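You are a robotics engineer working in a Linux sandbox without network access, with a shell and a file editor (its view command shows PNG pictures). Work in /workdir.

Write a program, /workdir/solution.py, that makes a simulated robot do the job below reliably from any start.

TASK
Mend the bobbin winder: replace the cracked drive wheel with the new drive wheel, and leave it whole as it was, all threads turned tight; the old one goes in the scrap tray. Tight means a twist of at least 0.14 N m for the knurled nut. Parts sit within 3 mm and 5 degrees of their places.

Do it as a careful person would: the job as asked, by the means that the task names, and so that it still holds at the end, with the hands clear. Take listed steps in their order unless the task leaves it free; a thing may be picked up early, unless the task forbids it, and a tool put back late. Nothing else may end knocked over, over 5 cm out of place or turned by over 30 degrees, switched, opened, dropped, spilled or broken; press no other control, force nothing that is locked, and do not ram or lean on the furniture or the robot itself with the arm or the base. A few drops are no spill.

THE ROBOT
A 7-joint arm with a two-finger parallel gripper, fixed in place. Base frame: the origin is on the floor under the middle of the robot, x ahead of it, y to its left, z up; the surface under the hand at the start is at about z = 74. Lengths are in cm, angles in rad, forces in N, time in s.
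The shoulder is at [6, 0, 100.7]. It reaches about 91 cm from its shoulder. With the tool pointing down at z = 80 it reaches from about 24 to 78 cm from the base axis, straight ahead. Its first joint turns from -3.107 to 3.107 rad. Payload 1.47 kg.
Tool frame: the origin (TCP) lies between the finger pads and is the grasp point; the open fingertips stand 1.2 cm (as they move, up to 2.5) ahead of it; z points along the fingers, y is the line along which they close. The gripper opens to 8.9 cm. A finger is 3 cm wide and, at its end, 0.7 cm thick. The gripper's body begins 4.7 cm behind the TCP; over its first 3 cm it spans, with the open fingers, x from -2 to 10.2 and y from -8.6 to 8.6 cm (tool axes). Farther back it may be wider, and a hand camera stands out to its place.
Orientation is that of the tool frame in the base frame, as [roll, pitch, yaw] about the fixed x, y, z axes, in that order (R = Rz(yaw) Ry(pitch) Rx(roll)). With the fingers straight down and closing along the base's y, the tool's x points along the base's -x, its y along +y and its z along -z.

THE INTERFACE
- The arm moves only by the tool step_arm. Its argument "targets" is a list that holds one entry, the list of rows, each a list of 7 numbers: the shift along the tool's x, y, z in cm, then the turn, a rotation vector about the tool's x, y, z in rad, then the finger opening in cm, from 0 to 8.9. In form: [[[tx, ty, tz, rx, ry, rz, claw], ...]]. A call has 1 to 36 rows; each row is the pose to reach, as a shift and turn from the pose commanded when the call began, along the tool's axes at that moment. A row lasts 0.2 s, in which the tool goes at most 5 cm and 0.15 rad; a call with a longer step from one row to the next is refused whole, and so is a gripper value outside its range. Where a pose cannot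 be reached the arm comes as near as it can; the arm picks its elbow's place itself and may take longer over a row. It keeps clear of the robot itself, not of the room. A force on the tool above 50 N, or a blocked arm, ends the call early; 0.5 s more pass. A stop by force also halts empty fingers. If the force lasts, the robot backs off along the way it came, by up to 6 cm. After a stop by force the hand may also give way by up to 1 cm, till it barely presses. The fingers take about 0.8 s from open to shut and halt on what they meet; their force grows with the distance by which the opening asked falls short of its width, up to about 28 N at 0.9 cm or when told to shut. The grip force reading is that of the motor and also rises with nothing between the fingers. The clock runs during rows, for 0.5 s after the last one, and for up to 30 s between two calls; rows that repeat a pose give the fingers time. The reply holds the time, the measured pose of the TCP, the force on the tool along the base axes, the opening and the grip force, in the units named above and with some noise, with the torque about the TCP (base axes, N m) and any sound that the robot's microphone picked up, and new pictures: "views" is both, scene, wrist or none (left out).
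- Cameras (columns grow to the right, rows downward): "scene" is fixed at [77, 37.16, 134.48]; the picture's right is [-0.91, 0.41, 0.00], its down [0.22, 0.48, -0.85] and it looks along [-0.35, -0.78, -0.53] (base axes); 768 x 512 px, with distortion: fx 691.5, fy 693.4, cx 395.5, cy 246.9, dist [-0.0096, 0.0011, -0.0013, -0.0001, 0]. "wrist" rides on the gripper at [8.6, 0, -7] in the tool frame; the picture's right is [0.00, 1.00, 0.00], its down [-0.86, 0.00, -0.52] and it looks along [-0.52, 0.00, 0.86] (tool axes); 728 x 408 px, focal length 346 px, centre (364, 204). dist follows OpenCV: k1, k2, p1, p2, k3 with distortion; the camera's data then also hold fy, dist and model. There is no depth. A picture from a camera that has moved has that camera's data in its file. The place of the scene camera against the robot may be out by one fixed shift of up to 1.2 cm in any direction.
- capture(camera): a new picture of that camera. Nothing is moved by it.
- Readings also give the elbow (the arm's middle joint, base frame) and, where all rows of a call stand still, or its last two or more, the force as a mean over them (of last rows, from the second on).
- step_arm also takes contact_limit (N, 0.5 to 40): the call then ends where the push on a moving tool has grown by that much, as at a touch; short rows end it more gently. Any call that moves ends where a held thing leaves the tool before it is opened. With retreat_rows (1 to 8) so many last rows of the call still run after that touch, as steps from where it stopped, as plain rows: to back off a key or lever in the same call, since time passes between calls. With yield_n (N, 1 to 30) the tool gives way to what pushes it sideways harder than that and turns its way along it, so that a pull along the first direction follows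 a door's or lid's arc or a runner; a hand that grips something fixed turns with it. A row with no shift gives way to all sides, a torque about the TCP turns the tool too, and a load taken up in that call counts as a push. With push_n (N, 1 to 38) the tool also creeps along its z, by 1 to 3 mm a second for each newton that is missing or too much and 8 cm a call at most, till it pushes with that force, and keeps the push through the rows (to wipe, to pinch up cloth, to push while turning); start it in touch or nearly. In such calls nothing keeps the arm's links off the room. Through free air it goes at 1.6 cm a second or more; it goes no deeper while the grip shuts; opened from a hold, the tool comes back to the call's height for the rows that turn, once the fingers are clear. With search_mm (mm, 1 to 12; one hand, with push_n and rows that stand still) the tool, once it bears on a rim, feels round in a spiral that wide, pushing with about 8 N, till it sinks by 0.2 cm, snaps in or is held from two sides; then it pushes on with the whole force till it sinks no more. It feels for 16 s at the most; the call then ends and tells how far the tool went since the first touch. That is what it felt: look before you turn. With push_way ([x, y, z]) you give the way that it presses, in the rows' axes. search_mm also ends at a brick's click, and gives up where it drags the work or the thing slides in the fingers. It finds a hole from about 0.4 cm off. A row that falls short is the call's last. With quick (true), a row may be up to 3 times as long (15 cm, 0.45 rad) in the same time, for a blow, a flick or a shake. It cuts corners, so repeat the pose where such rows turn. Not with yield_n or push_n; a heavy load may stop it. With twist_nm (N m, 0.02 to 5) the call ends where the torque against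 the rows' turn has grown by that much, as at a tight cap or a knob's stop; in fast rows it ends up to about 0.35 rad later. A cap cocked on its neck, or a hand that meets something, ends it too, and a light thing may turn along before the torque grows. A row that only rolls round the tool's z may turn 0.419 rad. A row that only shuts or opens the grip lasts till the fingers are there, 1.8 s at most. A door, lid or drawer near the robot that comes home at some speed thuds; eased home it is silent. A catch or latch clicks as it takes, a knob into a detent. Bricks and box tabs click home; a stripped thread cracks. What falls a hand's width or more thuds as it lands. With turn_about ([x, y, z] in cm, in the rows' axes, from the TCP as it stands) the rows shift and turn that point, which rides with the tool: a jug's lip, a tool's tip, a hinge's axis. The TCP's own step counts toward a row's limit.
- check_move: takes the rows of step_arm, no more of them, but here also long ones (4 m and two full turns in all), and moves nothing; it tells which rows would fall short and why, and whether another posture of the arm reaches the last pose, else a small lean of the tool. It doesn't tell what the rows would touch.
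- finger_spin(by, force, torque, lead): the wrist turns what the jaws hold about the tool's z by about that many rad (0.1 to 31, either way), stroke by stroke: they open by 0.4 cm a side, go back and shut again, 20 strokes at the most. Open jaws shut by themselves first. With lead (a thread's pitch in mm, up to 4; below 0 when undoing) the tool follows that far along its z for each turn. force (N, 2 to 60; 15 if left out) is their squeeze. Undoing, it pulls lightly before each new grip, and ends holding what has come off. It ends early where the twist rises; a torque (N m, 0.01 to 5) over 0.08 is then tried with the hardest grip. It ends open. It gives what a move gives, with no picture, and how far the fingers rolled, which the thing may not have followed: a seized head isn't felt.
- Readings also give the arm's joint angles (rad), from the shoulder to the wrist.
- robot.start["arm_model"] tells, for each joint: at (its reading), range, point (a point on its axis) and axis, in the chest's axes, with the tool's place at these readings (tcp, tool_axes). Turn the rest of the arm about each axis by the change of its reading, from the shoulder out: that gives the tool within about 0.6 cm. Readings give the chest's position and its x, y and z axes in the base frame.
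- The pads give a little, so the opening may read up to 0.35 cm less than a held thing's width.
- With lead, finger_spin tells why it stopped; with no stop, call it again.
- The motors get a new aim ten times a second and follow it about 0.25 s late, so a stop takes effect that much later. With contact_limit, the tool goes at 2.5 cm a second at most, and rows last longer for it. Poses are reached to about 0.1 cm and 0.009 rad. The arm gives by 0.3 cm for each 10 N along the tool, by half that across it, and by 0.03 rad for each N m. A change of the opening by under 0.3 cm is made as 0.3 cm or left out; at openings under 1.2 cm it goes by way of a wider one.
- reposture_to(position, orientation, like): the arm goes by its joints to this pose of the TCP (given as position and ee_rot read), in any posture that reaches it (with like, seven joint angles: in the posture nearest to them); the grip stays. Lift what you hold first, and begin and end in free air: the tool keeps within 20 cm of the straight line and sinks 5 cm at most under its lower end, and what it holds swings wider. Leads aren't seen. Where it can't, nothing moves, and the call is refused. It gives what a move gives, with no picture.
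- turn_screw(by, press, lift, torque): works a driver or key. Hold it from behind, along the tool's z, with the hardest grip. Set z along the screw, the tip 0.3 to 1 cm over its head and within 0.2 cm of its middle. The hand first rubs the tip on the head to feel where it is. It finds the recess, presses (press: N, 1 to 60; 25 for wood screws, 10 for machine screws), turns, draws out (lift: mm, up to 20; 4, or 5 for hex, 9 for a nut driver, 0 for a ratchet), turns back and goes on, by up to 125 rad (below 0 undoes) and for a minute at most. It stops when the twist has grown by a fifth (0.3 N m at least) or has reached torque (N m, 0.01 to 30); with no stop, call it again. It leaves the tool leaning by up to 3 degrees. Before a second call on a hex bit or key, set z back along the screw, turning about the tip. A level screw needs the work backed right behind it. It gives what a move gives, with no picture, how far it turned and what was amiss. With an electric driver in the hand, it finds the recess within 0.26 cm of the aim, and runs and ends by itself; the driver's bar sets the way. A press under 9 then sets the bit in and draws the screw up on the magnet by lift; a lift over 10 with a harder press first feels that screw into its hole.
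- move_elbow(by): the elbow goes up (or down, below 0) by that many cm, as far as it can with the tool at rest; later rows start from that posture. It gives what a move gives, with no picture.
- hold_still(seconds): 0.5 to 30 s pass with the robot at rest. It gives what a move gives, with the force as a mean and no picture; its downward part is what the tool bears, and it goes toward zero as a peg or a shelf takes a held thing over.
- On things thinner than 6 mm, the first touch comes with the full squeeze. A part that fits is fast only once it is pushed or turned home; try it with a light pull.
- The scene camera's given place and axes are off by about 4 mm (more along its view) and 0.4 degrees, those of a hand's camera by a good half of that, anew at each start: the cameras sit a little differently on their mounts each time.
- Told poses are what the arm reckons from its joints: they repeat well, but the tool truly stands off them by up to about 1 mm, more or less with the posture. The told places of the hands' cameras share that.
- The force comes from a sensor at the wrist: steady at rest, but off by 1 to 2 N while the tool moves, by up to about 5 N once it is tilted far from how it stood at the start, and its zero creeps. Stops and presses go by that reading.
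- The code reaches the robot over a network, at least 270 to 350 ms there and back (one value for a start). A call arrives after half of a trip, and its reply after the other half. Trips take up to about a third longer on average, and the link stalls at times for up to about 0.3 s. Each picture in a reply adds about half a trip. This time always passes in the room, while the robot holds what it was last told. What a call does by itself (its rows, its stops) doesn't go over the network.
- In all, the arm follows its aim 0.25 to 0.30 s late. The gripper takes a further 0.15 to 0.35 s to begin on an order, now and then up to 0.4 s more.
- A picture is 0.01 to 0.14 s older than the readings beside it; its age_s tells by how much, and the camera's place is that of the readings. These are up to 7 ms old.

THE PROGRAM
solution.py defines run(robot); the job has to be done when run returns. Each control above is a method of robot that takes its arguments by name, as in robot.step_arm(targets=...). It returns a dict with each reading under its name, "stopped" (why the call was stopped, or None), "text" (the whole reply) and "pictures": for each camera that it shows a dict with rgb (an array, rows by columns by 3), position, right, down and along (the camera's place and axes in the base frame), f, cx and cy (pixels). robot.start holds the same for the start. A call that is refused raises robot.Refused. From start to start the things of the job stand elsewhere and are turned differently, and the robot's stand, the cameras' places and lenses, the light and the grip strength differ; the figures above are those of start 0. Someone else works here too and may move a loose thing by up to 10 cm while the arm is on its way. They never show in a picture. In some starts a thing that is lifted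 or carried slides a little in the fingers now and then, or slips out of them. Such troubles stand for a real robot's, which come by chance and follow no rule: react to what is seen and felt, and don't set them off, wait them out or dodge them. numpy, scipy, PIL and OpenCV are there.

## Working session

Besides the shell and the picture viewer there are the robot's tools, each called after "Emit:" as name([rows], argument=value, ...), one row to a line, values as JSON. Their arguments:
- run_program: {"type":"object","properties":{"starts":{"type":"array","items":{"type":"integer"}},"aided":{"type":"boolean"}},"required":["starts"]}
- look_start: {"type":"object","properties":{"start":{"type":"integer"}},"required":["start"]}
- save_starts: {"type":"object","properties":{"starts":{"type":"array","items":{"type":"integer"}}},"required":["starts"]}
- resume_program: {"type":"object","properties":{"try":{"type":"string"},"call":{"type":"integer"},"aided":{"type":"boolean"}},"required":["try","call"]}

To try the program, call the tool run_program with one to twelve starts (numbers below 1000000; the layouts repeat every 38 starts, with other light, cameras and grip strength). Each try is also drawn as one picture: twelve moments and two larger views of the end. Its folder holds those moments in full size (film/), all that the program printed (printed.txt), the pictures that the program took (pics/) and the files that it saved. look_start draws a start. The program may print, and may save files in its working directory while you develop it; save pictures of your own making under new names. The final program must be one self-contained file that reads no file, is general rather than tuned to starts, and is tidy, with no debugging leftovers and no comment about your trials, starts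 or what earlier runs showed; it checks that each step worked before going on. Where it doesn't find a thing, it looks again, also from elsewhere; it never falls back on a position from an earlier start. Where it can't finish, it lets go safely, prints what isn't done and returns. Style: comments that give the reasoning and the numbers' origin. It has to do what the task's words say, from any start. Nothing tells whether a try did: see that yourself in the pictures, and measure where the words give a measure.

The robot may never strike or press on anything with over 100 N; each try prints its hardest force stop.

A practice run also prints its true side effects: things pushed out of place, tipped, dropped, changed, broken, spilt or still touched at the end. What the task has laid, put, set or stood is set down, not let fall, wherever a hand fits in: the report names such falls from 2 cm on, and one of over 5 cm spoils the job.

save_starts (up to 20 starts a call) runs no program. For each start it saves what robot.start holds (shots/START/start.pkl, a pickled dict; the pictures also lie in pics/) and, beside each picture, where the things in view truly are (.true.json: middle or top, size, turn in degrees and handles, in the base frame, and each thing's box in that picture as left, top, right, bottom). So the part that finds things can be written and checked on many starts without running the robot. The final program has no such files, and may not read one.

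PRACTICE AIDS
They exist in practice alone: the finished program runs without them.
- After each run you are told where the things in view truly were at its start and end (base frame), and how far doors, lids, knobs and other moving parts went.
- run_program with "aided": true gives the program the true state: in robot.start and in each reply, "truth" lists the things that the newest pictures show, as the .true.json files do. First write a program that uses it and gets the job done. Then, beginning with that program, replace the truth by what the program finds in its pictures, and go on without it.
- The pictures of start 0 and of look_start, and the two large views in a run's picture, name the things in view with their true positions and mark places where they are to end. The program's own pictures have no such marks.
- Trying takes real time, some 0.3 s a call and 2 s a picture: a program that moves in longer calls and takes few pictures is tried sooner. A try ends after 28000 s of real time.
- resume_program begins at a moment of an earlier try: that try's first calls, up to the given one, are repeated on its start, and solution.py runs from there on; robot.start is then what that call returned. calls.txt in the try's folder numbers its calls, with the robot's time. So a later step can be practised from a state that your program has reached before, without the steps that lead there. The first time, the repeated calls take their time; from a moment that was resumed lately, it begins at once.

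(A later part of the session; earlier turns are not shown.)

View /tmp/a.png

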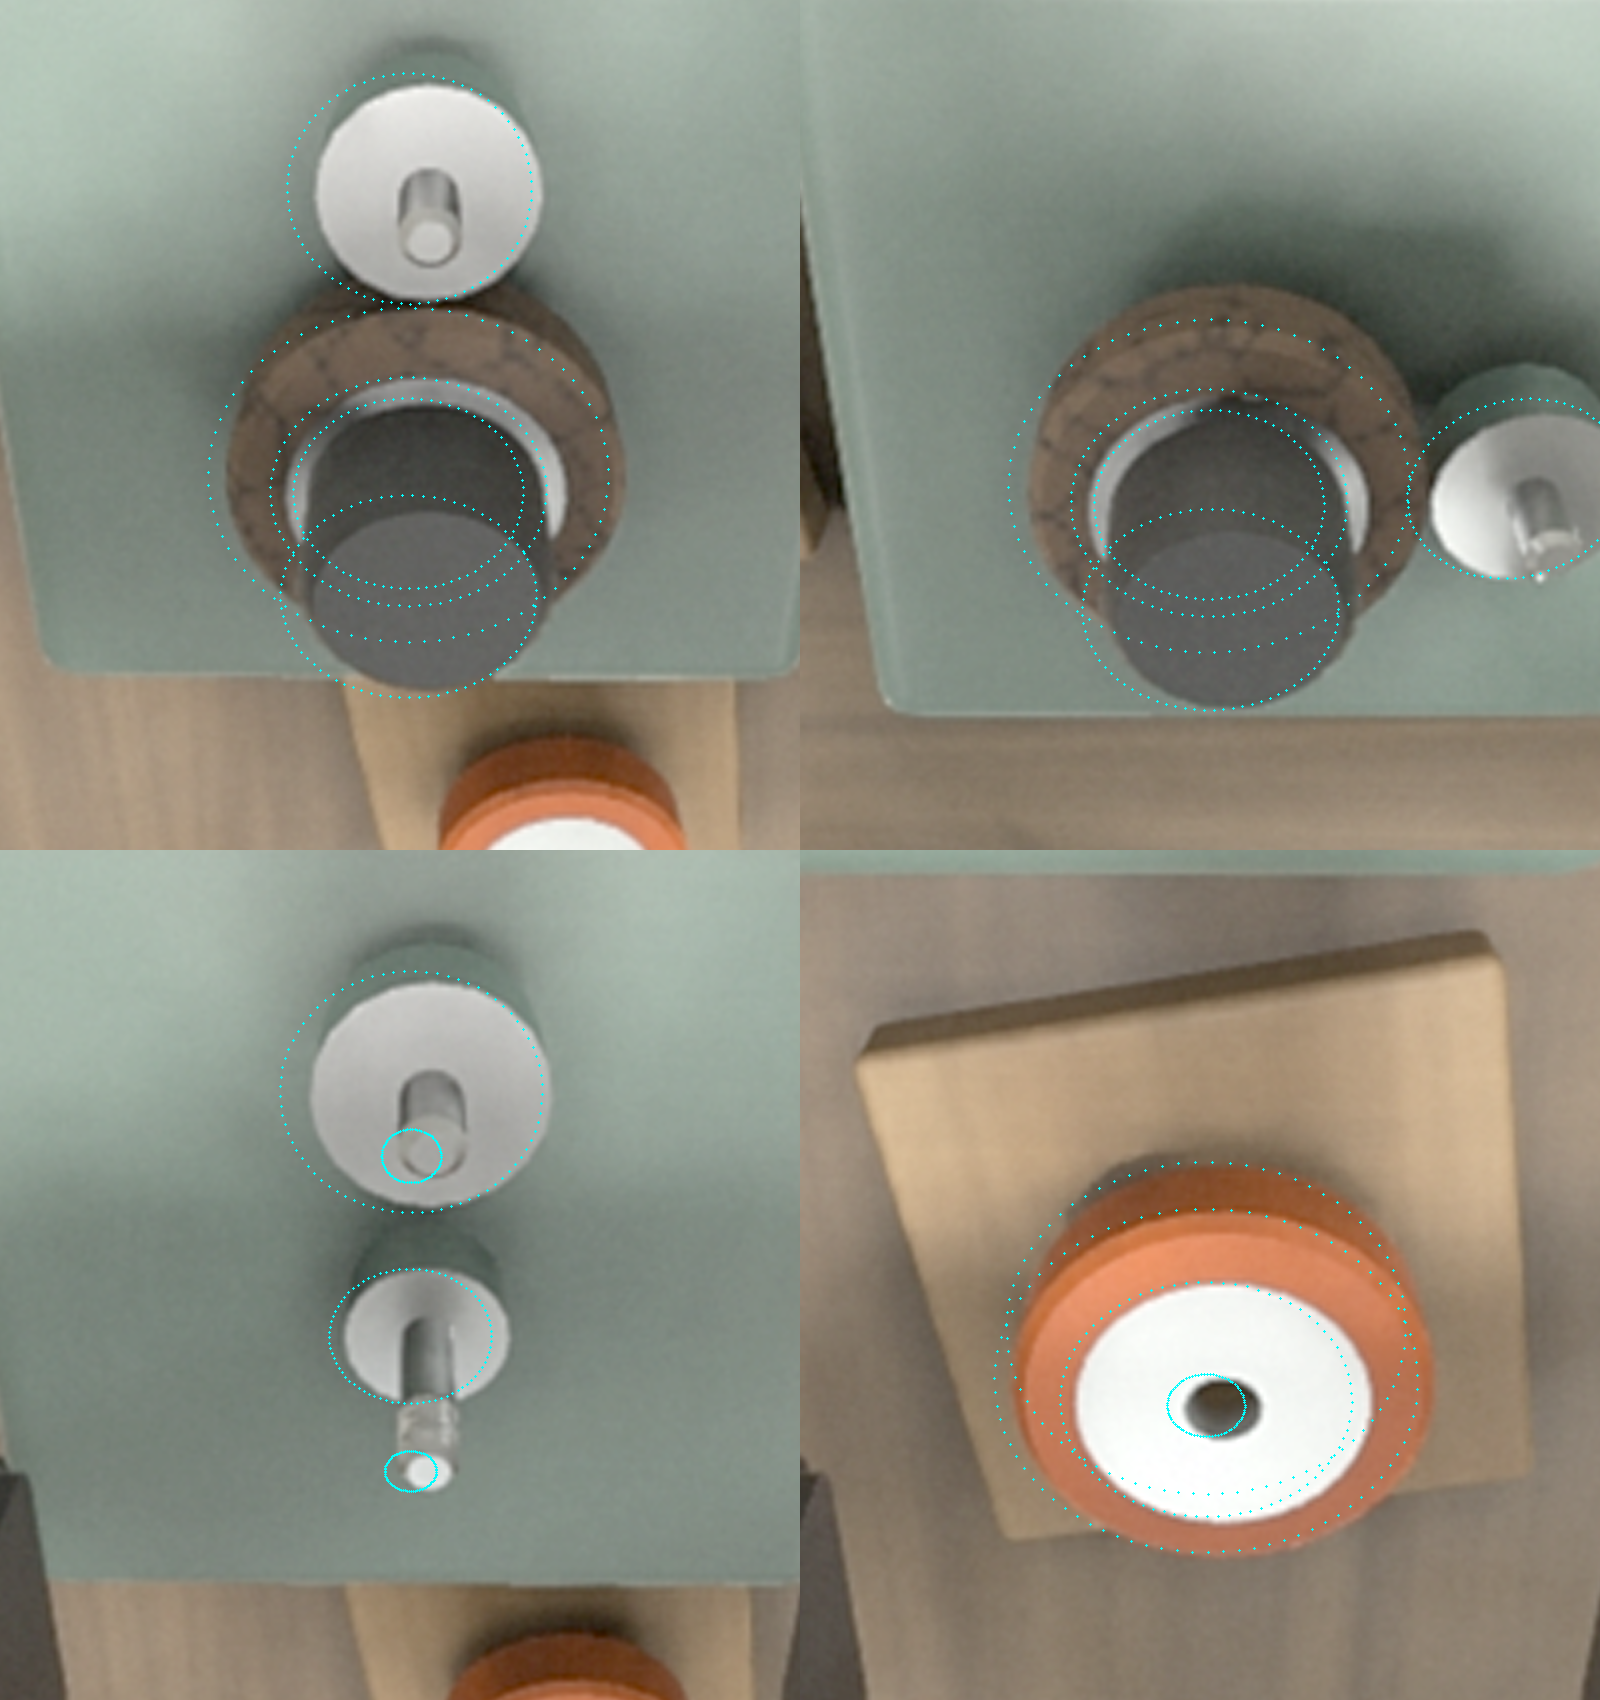

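```bash
cd /workdir; ls; ls dev runs; cat dev/aided.py
```

```text
dev
pics
runs
shots
solution.py
start0
dev:
aided.py
base.py
e1.py
e2.py
e3.py
e4.py
e5.py
e6.py
m1.py
mont.py
pp.sh
sheet.py
vis0.py

runs:
003_start0
004_start0
005_start0
006_start0
007_start0
008_start0
009_start1
009_start24
009_start30
009_start5
009_start7
009_start8
010_start40
010_start42
010_start47
010_start50
010_start54
010_start55
010_start56
010_start58
010_start72
010_start74
import numpy as np, pickle
from scipy.spatial.transform import Rotation as Rot
Z=np.array([0,0,1.])
import builtins
def print(*a):
    t=' '.join(map(str,a)); open('log.txt','a').write(t+'\n')
    if 'LOST' in t or 'MOVED' in t: builtins.print(t)
def down(yaw):
    c,s=np.cos(yaw),np.sin(yaw)
    return np.array([[c,s,0],[s,-c,0],[0,0,-1.]])
class Lost(Exception): pass
class Arm:
    def __init__(s,robot):
        s.r=robot; s.T={}; s.take(robot.start); s.claw=8.9; s.n=0; s.sync()
    def sync(s): s.cp=s.p.copy(); s.cR=s.R.copy()
    def take(s,rep):
        s.last=rep
        s.p=np.array(rep['position'],float); s.R=Rot.from_euler('xyz',rep['ee_rot']).as_matrix(); s.q=np.array(rep['joint angles'])
        s.see(rep)
        ex=[l for l in rep['text'].split('\n') if not l.startswith(('time','position','ee_rot','contact_force','ft_torque','grip_width','finger_force','joint','elbow','chest','mean','stopped in row','fingers rolled','strokes'))]
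        if ex or (rep['stopped'] and 'as much as was asked' not in rep['stopped']): print('   !!',rep['time'],ex,rep['stopped'],np.round(s.p,1),rep['grip_width'])
        return rep
    def see(s,rep):
        for x in rep.get('truth') or []:
            o=s.T.get(x['name'])
            if o and 'centre' in x and x['name'] in ('scrap tray','peg block','bobbin winder','leaflet') and np.linalg.norm(np.subtract(o['centre'],x['centre']))>0.15: print('   MOVED',x['name'],o['centre'],o['yaw'],x['centre'],x['yaw'],s.last['time'])
            s.T[x['name']]=x
    def at(s,name): return np.array(s.T[name]['centre'])*[1,1,0]
    def show(s,tag):
        r=s.last; print('##',tag,r['time'],r['position'],r['ee_rot'],'F',r['contact_force'],'T',r['ft_torque'],'w',r['grip_width'],'J',np.round(s.q,2),r['stopped'] and r['stopped'][:40],r.get('fingers rolled',''))
    def yaw(s):
        y=np.arctan2(s.cR[1,0],s.cR[0,0]); guess=2*np.pi+np.arctan2(s.p[1],s.p[0]-6)-s.q[6]
        return y+2*np.pi*np.round((guess-y)/(2*np.pi))
    def turn(s,yaw):
        ang=s.yaw()-yaw
        if abs(ang)<0.3: return
        n=int(np.ceil(abs(ang)/0.35))
        s.take(s.r.step_arm(targets=[[[0,0,0,0,0,float(ang*k/n),s.claw] for k in range(1,n+1)]]))
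        s.cR=s.cR@Rot.from_rotvec([0,0,ang]).as_matrix()
    def move(s,p,yaw=None,claw=None,step=3.0,**kw):
        if claw is not None: s.claw=claw
        if yaw is not None: s.turn(yaw)
        R=s.cR if yaw is None else down(yaw)
        p=np.asarray(p,float)
        d=s.cR.T@(p-s.cp); w=Rot.from_matrix(s.cR.T@R).as_rotvec()
        n=min(36,max(1,int(np.ceil(max(np.linalg.norm(d)/step,np.linalg.norm(w)/0.12)))))
        rows=[[*map(float,d*k/n),*map(float,w*k/n),s.claw] for k in range(1,n+1)]
        rep=s.take(s.r.step_arm(targets=[rows],**kw))
        if rep['stopped'] or 'out of reach' in rep['text']:
            t=np.clip((s.p-s.cp)@(p-s.cp)/max(1e-9,(p-s.cp)@(p-s.cp)),0,1)
            s.cR=s.cR@Rot.from_rotvec(w*t).as_matrix(); s.cp=s.cp+t*(p-s.cp)
            if np.linalg.norm(s.cp-s.p)>0.3: s.sync()
            if rep['stopped'] and 'as much as was asked' not in rep['stopped']: raise Lost(rep['stopped'])
        else: s.cp=p; s.cR=R
        return rep
    def fine(s,p,yaw):
        for k in range(3):
            s.move(p,yaw)
            if np.linalg.norm(s.p-p)<0.08 and Rot.from_matrix(s.R.T@down(yaw)).magnitude()<0.008: break
            s.sync()
    def grip(s,w):
        s.claw=w
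        return s.take(s.r.step_arm(targets=[[[0,0,0,0,0,0,w]]*2]))
    def snap(s,tag,cam='wrist',say=None):
        rep=s.r.capture(camera=cam); s.see(rep)
        pic=rep['pictures'][cam]
        pickle.dump(dict(pic=pic,p=s.p,R=s.R,truth=list(s.T.values()),w=s.last['grip_width']),open(f'snap_{s.n:02d}_{tag}.pkl','wb')); s.n+=1
        if say:
            x=s.T[say]; print('   ',tag,say,x['centre'],'tilt',x['tilt'],'in hand',np.round(s.R.T@(x['centre']-s.p),2))
NUT,OLD,NEW,TRAY='knurled nut','cracked drive wheel','new drive wheel','scrap tray'
def run(robot):
    a=Arm(robot)
    try: job(a,robot)
    except Lost as e:
        print('LOST',e); a.snap('lost0'); a.take(robot.hold_still(seconds=3)); a.snap('lost1'); a.snap('lost_s','scene'); print(a.T)
        a.sync(); a.move([*a.p[:2],98],claw=8.9); a.snap('lost2'); a.snap('lost_s','scene'); print([(k,a.T[k]['centre'],a.T[k]['tilt']) for k in (NUT,OLD,NEW)])
def job(a,robot):
    Y=np.radians(225); nut=a.at(NUT); u=np.array([-1,-1,0])/2**.5; v=np.array([1,-1,0])/2**.5
    a.move([*a.p[:2],110])
    o=nut+3*u+[-14,0,110]; az=np.arctan2(o[1],o[0]-6)
    a.take(robot.reposture_to(position=list(map(float,o)),orientation=[np.pi,0,np.pi],like=[float(az),0,0,1.6,0,1.4,float(np.pi+az)])); a.sync(); a.show('overview')
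    a.snap('overview'); a.snap('overview','scene'); print({k:v.get('centre') for k,v in a.T.items()})
    nut=a.at(NUT)
    a.move(nut+96*Z,Y); a.snap('cal96')
    for dy in (0,90,180):
        a.move(nut+87*Z,Y+np.radians(dy)); a.snap('cal%d'%dy)
    a.move(nut+91*Z); a.snap('cal180h')
    a.move(nut+87*Z,Y,claw=3.8); a.fine(nut+86.5*Z,Y)
    a.move(nut+84.4*Z,Y,step=0.5,contact_limit=5); a.show('around'); a.snap('around')
    for k in range(8):
        r=a.take(robot.finger_spin(by=-31.0,force=15,torque=0.6,lead=-1.0)); a.sync(); a.show('undo')
        if r['stopped']: break
    a.claw=0
    a.move(a.cp+3*Z,step=0.5); a.snap('nut_off',say=NUT); a.move(nut+88.5*Z,Y); a.snap('nut_over',say=NUT)
    park=nut+8*u-13*v
    a.move(park+88*Z,Y); a.move(park+78.5*Z); a.snap('nut_low',say=NUT); a.move(park+75*Z,step=0.15,contact_limit=3); a.show('parked')
    a.grip(4.2); a.move(park+84*Z); a.snap('parked',say=NUT); a.move(park+88*Z,claw=6)
    a.move(nut+88*Z); a.snap('old88'); a.fine(nut+85*Z,Y); a.snap('old85')
    a.move(nut+82.6*Z,step=0.4,contact_limit=5); a.grip(0); a.snap('old_grip',say=OLD)
    a.move(nut+85.5*Z,step=0.4); a.move(nut+90*Z); a.snap('old_up',say=OLD)
    t=a.at(TRAY); a.move(t+92*Z-3*u); a.snap('old_tray',say=OLD); t=a.at(TRAY); a.move(t+80*Z); a.move(t+75*Z,step=0.15,contact_limit=3); a.show('in tray')
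    a.grip(5.4); a.move(t+90*Z); a.snap('left_tray',say=OLD)
    a.move(nut+90*Z,claw=6.5); a.move(nut+86*Z); a.snap('stud86'); a.move(nut+90*Z)
    n=a.at(NEW); a.move(n+90*Z); a.snap('new90'); n=a.at(NEW); a.fine(n+82*Z,Y); a.snap('new82'); 
    a.move(n+78.5*Z,step=0.4,contact_limit=5); a.grip(0); a.snap('new_grip',say=NEW)
    a.move(n+81*Z,step=0.4); a.move(n+88*Z); a.snap('new_up',say=NEW)
    a.move(nut+88*Z); a.snap('new_over',say=NEW)
    off=(np.array(a.T[NEW]['centre'])-a.p)*[1,1,0]
    a.fine(nut-off+85.6*Z,Y); a.snap('new_856',say=NEW)
    a.move(nut-off+82*Z,step=0.12,contact_limit=6); a.show('new in'); a.snap('new_in',say=NEW)
    if a.T[NEW]['centre'][2]>81.05:
        a.take(robot.step_arm(targets=[[[0,0,0,0,0,0,0]]*4],push_n=10,search_mm=4)); a.sync(); a.show('search'); print(a.last['text']); a.snap('new_in2',say=NEW)
    a.grip(6); a.move(a.cp+6*Z); a.snap('seated',say=NEW)
    k=a.at(NUT); a.move(k+88*Z,claw=4.2); a.snap('nut88'); k=a.at(NUT); a.fine(k+80*Z,Y); a.snap('nut80'); a.move(k+76.85*Z,step=0.4,contact_limit=5); a.grip(0); a.snap('nut_grip',say=NUT)
    a.move(k+88*Z); a.move(nut+88*Z); a.snap('nut_over2',say=NUT)
    off=(np.array(a.T[NUT]['centre'])-a.p)*[1,1,0]
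    a.fine(nut-off+86.2*Z,Y); a.move(nut-off+84*Z,step=0.1,contact_limit=4); a.show('nut touch'); a.snap('nut_touch',say=NUT)
    for k in range(8):
        r=a.take(robot.finger_spin(by=31.0,force=15,torque=0.25,lead=1.0)); a.sync(); a.show('do up'); a.snap('spin',say=NUT)
        if r['stopped']: break
    a.claw=a.last['grip_width']; a.move(a.cp+4*Z); a.move(nut+88*Z,Y); a.snap('end',say=NUT)
```

```bash
cd /workdir; cat dev/vis0.py; cat dev/mont.py; cat dev/m1.py; cat dev/pp.sh; ls runs/010_start40; nproc; free -g
```

```text
import numpy as np, cv2, pickle, glob
from scipy.spatial.transform import Rotation as Rot
from scipy.optimize import least_squares
from scipy.ndimage import map_coordinates
class View:
    def __init__(s,pic):
        s.rgb=pic['rgb']; A=np.array([pic['right'],pic['down'],pic['along']],float).T
        U,_,V=np.linalg.svd(A); s.A0=U@V; s.p0=np.array(pic['position'],float); s.f=pic['f']; s.c=np.array([pic['cx'],pic['cy']])
        s.img=cv2.GaussianBlur(np.sqrt(s.rgb.astype(np.float32)+4),(0,0),0.8); s.fix(np.zeros(6))
    def fix(s,k):
        s.p=s.p0+s.A0@k[:3]; s.A=s.A0@Rot.from_rotvec(k[3:6]).as_matrix()
    def px(s,P):
        q=(P-s.p)@s.A; return q[...,:2]/q[...,2:]*s.f+s.c
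    def plane(s,uv,z):
        d=np.concatenate([(np.asarray(uv,float)-s.c)/s.f,np.ones(np.shape(uv)[:-1]+(1,))],-1)@s.A.T
        return s.p+d*((z-s.p[2])/d[...,2:])
def load(run,tag):
    d=pickle.load(open(sorted(glob.glob(f'{run}/snap_*_{tag}.pkl'))[0],'rb')); v=View(d['pic']); v.d=d; v.T={t['name']:t for t in d['truth']}; return v
import sys,pickle,numpy as np
from PIL import Image,ImageDraw
def load(f):
    if f.endswith('.pkl'): return Image.fromarray(pickle.load(open(f,'rb'))['pic']['rgb'])
    return Image.open(f).convert('RGB')
out=sys.argv[1]; cols=int(sys.argv[2]); sc=float(sys.argv[3]); 
crop=None; fs=sys.argv[4:]
if ',' in fs[0]: crop=tuple(map(int,fs[0].split(','))); fs=fs[1:]
ims=[]
for f in fs:
    im=load(f)
    if crop: im=im.crop(crop)
    im=im.resize((int(im.width*sc),int(im.height*sc)),Image.LANCZOS)
    ImageDraw.Draw(im).text((4,4),f[-28:],fill=(255,255,0)); ims.append(im)
w=max(i.width for i in ims);h=max(i.height for i in ims)
S=Image.new('RGB',(w*cols,h*((len(ims)+cols-1)//cols)))
for k,im in enumerate(ims): S.paste(im,(w*(k%cols),h*(k//cols)))
S.save(out)
import sys; sys.path.insert(0,'dev')
from vis0 import *
from PIL import Image
def circ(c,r,z,n=80):
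    a=np.linspace(0,2*np.pi,n); return np.c_[c[0]+r*np.cos(a),c[1]+r*np.sin(a),np.full(n,z)]
def tri(obs):
    A=[];b=[]
    for v,uv in obs:
        d=v.plane(np.array(uv),0.)-v.p; d/=np.linalg.norm(d); M=np.eye(3)-np.outer(d,d); A.append(M); b.append(M@v.p)
    return np.linalg.lstsq(np.vstack(A),np.concatenate(b),rcond=None)[0]
run='runs/010_start54'
u=np.array([-1,-1,0])/2**.5; w=np.array([1,-1,0])/2**.5
ims=[]
for tag in ('cal0','cal90','stud86','new82'):
    v=load(run,tag); n=np.array(v.T['knurled nut']['centre']) if 'cal' in tag else np.array([60.5,-39.2,0])
    im=cv2.resize(np.clip(255*(v.rgb/255.)**0.6,0,255).astype(np.uint8),None,fx=4,fy=4,interpolation=cv2.INTER_CUBIC)
    C=[]
    if 'cal' in tag: C=[circ(n,1.25,83.4),circ(n,1.25,81.6),circ(n,1.5,81.6),circ(n,2.2,81.4),circ(n+3.4*u,1.2,81.3)]
    if 'stud' in tag: C=[circ(n,0.9,80.2),circ(n,0.25,82.5),circ(n+3.4*u,1.2,81.3),circ(n+3.4*u,.25,82.5)]
    if 'new' in tag: n=np.array(v.T['new drive wheel']['centre']); C=[circ(n,1.5,77.5),circ(n,.4,77.5),circ(n,2.2,77.3),circ(n,2.2,76.3)]
    for c in C:
        for q in v.px(c): cv2.circle(im,tuple(int(x) for x in (q+.5)*4),1,(0,255,255),-1)
    ims.append(im[400:1250,1050:1850])
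Image.fromarray(np.vstack([np.hstack(ims[:2]),np.hstack(ims[2:])])).save('/tmp/a.png')
#!/bin/bash
# compact view of a printed.txt
grep -v "joints allow" $1/printed.txt | sed -E 's/\| J \[[^]]*\] //; s/position/p/; s/contact_force/F/; s/ft_torque/T/; s/grip_width/w/; s/finger_force/ff/; s/\| STOP None//; s/ee_rot/r/; s/the force on the tool changed.*/touch/; s/time: //'
calls.txt
film
film.png
log.txt
pics
printed.txt
snap_00_overview.pkl
snap_01_overview.pkl
snap_02_cal96.pkl
snap_03_cal0.pkl
snap_04_cal90.pkl
snap_05_cal180.pkl
snap_06_cal180h.pkl
snap_07_around.pkl
snap_08_nut_off.pkl
snap_09_nut_over.pkl
snap_10_nut_low.pkl
snap_11_parked.pkl
snap_12_old88.pkl
snap_13_old85.pkl
snap_14_old_grip.pkl
snap_15_old_up.pkl
snap_16_old_tray.pkl
snap_17_left_tray.pkl
snap_18_stud86.pkl
snap_19_new90.pkl
snap_20_new82.pkl
snap_21_new_grip.pkl
snap_22_new_up.pkl
snap_23_new_over.pkl
snap_24_new_856.pkl
snap_25_new_in.pkl
snap_26_new_in2.pkl
snap_27_seated.pkl
snap_28_nut88.pkl
snap_29_nut80.pkl
snap_30_nut_grip.pkl
snap_31_nut_over2.pkl
snap_32_nut_touch.pkl
snap_33_spin.pkl
snap_34_spin.pkl
snap_35_spin.pkl
snap_36_end.pkl
solution.py
2
               total        used        free      shared  buff/cache   available
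Mem:               3           0           3           0           0           3
Swap:              0           0           0
```

```bash
cd /workdir; R=runs/010_start40; python dev/mont.py /tmp/a.png 3 0.9 $R/snap_00_overview.pkl $R/snap_01_overview.pkl $R/snap_02_cal96.pkl $R/snap_03_cal0.pkl $R/snap_04_cal90.pkl $R/snap_05_cal180.pkl $R/snap_09_nut_over.pkl $R/snap_10_nut_low.pkl $R/snap_11_parked.pkl $R/snap_16_old_tray.pkl $R/snap_17_left_tray.pkl $R/snap_18_stud86.pkl; python dev/mont.py /tmp/b.png 3 0.9 $R/snap_19_new90.pkl $R/snap_20_new82.pkl $R/snap_21_new_grip.pkl $R/snap_22_new_up.pkl $R/snap_23_new_over.pkl $R/snap_24_new_856.pkl $R/snap_27_seated.pkl $R/snap_28_nut88.pkl $R/snap_29_nut80.pkl $R/snap_30_nut_grip.pkl $R/snap_31_nut_over2.pkl $R/snap_36_end.pkl; cat $R/log.txt
```

```text
## overview 3.0 [37.36, -34.31, 110.03] [3.141, 0.0, -3.141] F [-0.2, 0.0, 0.1] T [0.0, -0.05, -0.01] w 8.88 J [-0.87 -0.04  0.04  1.7   0.    1.48  2.31] None 
{'new drive wheel': [51.7, -18.2, 76.8], 'knurled nut': [53.4, -32.2, 82.5], 'cracked drive wheel': [53.4, -32.2, 80.9], 'winder scrap': None, 'scrap tray': [35.4, -53.2, 75.5], 'bobbin winder': [49.9, -35.7, 79.0], 'peg block': [51.7, -18.2, 75.3], 'leaflet': [67.8, -45.3, 87.3]}
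## around 30.0 [53.45, -32.24, 84.39] [3.141, 0.0, -2.358] F [0.0, 0.0, 0.2] T [0.0, 0.01, 0.0] w 3.76 J [-0.7   0.48  0.11  1.76 -0.07  0.9   1.8 ] None 
## undo 98.6 [53.37, -32.2, 84.67] [-3.136, 0.003, 2.703] F [0.0, 0.1, -0.1] T [-0.01, -0.01, -0.02] w 3.8 J [-1.1   0.55  0.59  1.76 -0.37  0.94 -3.06] None -17.628
## undo 173.0 [53.34, -32.24, 84.92] [3.127, 0.005, 2.707] F [-0.2, 0.0, -0.3] T [0.01, -0.03, -0.01] w 3.8 J [-1.14  0.56  0.64  1.76 -0.38  0.96 -3.06] None -15.708
   !! 204.5 ['stopped: it has come off its thread and is still held'] it has come off its thread and is still held [ 53.4 -32.2  85.5] 2.48
## undo 204.5 [53.38, -32.24, 85.48] [3.136, 0.0, 2.709] F [-0.1, 0.1, -0.3] T [-0.01, -0.01, -0.02] w 2.48 J [-1.13  0.55  0.63  1.74 -0.38  0.97 -3.06] it has come off its thread and is still  -6.283
    nut_off knurled nut [53.4, -32.2, 86.6] tilt 2 in hand [-0.02  0.02  1.88]
    nut_over knurled nut [53.4, -32.2, 86.7] tilt 2 in hand [-0.08  0.01  1.82]
    nut_low knurled nut [38.5, -28.7, 76.6] tilt 1 in hand [-0.07  0.05  1.9 ]
## parked 221.4 [38.55, -28.74, 76.78] [3.138, -0.002, -2.351] F [0.0, 0.1, 0.3] T [0.0, -0.01, -0.02] w 2.48 J [-0.55  0.26 -0.17  2.38  0.09  0.51  1.57] stopped in row 15: the force on the tool 
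    parked knurled nut [38.6, -28.7, 74.9] tilt 0 in hand [-0.09 -0.06  9.07]
    old_grip cracked drive wheel [53.4, -32.2, 80.9] tilt 0 in hand [-0.03  0.01  1.74]
    old_up cracked drive wheel [53.4, -32.1, 88.3] tilt 0 in hand [-0.12  0.08  1.59]
    old_tray cracked drive wheel [37.6, -51.1, 90.4] tilt 1 in hand [-0.03 -0.    1.63]
## in tray 252.4 [35.42, -53.29, 76.83] [-3.14, -0.005, -2.351] F [0.1, 0.1, 0.2] T [-0.02, 0.0, -0.02] w 4.36 J [-0.87  0.72 -0.24  1.62  0.21  0.82  1.16] stopped in row 24: the force on the tool 
    left_tray cracked drive wheel [35.5, -53.3, 75.1] tilt 0 in hand [-0.04 -0.14 14.85]
    new_grip new drive wheel [51.6, -18.1, 76.8] tilt 0 in hand [-0.08  0.09  1.63]
    new_up new drive wheel [51.7, -18.2, 86.3] tilt 0 in hand [-0.09 -0.08  1.65]
    new_over new drive wheel [53.4, -32.1, 86.4] tilt 0 in hand [-0.09  0.09  1.56]
    new_856 new drive wheel [53.4, -32.2, 83.9] tilt 1 in hand [-0.13  0.04  1.67]
## new in 289.1 [53.36, -32.27, 83.83] [-3.14, 0.007, -2.351] F [-0.1, 0.1, -0.3] T [-0.01, 0.01, -0.02] w 4.36 J [-0.44  0.49 -0.18  1.77  0.12  0.88  1.67] stopped in row 19: the force on the tool 
    new_in new drive wheel [53.4, -32.2, 82.2] tilt 1 in hand [-0.07  0.02  1.63]
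   !! 298.2 ['the tool went since the first touch: [-0.07, 0.1, -0.01]'] stopped in row 4: it sank and bears again, or is held from two sides; the commanded pose is now the measured one [ 53.3 -32.2  82.5] 4.36
## search 298.2 [53.3, -32.18, 82.53] [-3.131, 0.0, -2.36] F [-0.7, 0.2, 0.1] T [0.03, 0.0, -0.01] w 4.36 J [-0.43  0.5  -0.19  1.8   0.12  0.84  1.68] stopped in row 4: it sank and bears agai 
time: 298.2
position: [53.3, -32.18, 82.53]
ee_rot: [-3.131, 0.0, -2.36]
contact_force: [-0.7, 0.2, 0.1]
mean force: [-0.44, 0.63, 6.54]
ft_torque: [0.03, 0.0, -0.01]
grip_width: 4.36
finger_force: 27.8
joint angles: [-0.429, 0.503, -0.19, 1.798, 0.12, 0.841, 1.684]
elbow: [22.51, -8.71, 123.92]
joints allow a turn about the tool's z of: [1.92, -5.411]
the tool went since the first touch: [-0.07, 0.1, -0.01]
chest position: [-0.01, -0.02, 100.7]
chest axes: [[1.0, 0.0, 0.0], [0.0, 1.0, 0.0], [0.0, 0.0, 1.0]]
stopped in row 4: it sank and bears again, or is held from two sides; the commanded pose is now the measured one
    new_in2 new drive wheel [53.4, -32.1, 80.9] tilt 0 in hand [-0.13  0.    1.63]
    seated new drive wheel [53.4, -32.1, 80.9] tilt 0 in hand [-0.21  0.01  7.62]
    nut_grip knurled nut [38.6, -28.8, 74.9] tilt 0 in hand [ 0.   -0.04  2.  ]
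    nut_over2 knurled nut [53.4, -32.3, 86.0] tilt 0 in hand [0.06 0.01 1.97]
## nut touch 323.7 [53.4, -32.17, 85.16] [3.136, 0.0, -2.355] F [-1.1, 1.7, 0.4] T [0.01, 0.02, -0.01] w 2.48 J [-0.42  0.48 -0.21  1.75  0.12  0.93  1.68] stopped in row 12: the force on the tool 
    nut_touch knurled nut [53.4, -32.1, 83.1] tilt 0 in hand [-0.05  0.04  2.06]
## do up 386.3 [53.38, -32.22, 84.87] [3.133, 0.011, 2.342] F [0.0, 0.0, -0.3] T [0.01, 0.0, -0.01] w 3.8 J [ 0.04  0.6  -0.76  1.76  0.5   0.97  3.02] None 17.279
    spin knurled nut [53.4, -32.1, 82.9] tilt 0 in hand [0.09 0.08 1.97]
## do up 450.9 [53.43, -32.21, 84.63] [-3.138, 0.004, 2.339] F [-0.1, 0.1, -0.1] T [0.0, -0.03, -0.01] w 3.8 J [ 0.07  0.63 -0.79  1.74  0.52  0.99  3.02] None 15.708
    spin knurled nut [53.4, -32.1, 82.6] tilt 0 in hand [0.11 0.06 2.03]
   !! 487.5 ['stopped: the twist at the wrist rose to the torque asked for'] the twist at the wrist rose to the torque asked for [ 53.4 -32.1  84.7] 3.8
## do up 487.5 [53.36, -32.12, 84.66] [3.135, -0.009, -1.37] F [0.1, 0.0, -0.2] T [0.02, 0.01, -0.01] w 3.8 J [-0.3   0.49 -0.34  1.77  0.19  0.91  0.65] the twist at the wrist rose to the torqu 4.503
    spin knurled nut [53.4, -32.1, 82.5] tilt 0 in hand [-0.03 -0.06  2.16]
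    end knurled nut [53.4, -32.1, 82.5] tilt 0 in hand [-0.1   0.17  5.54]
```

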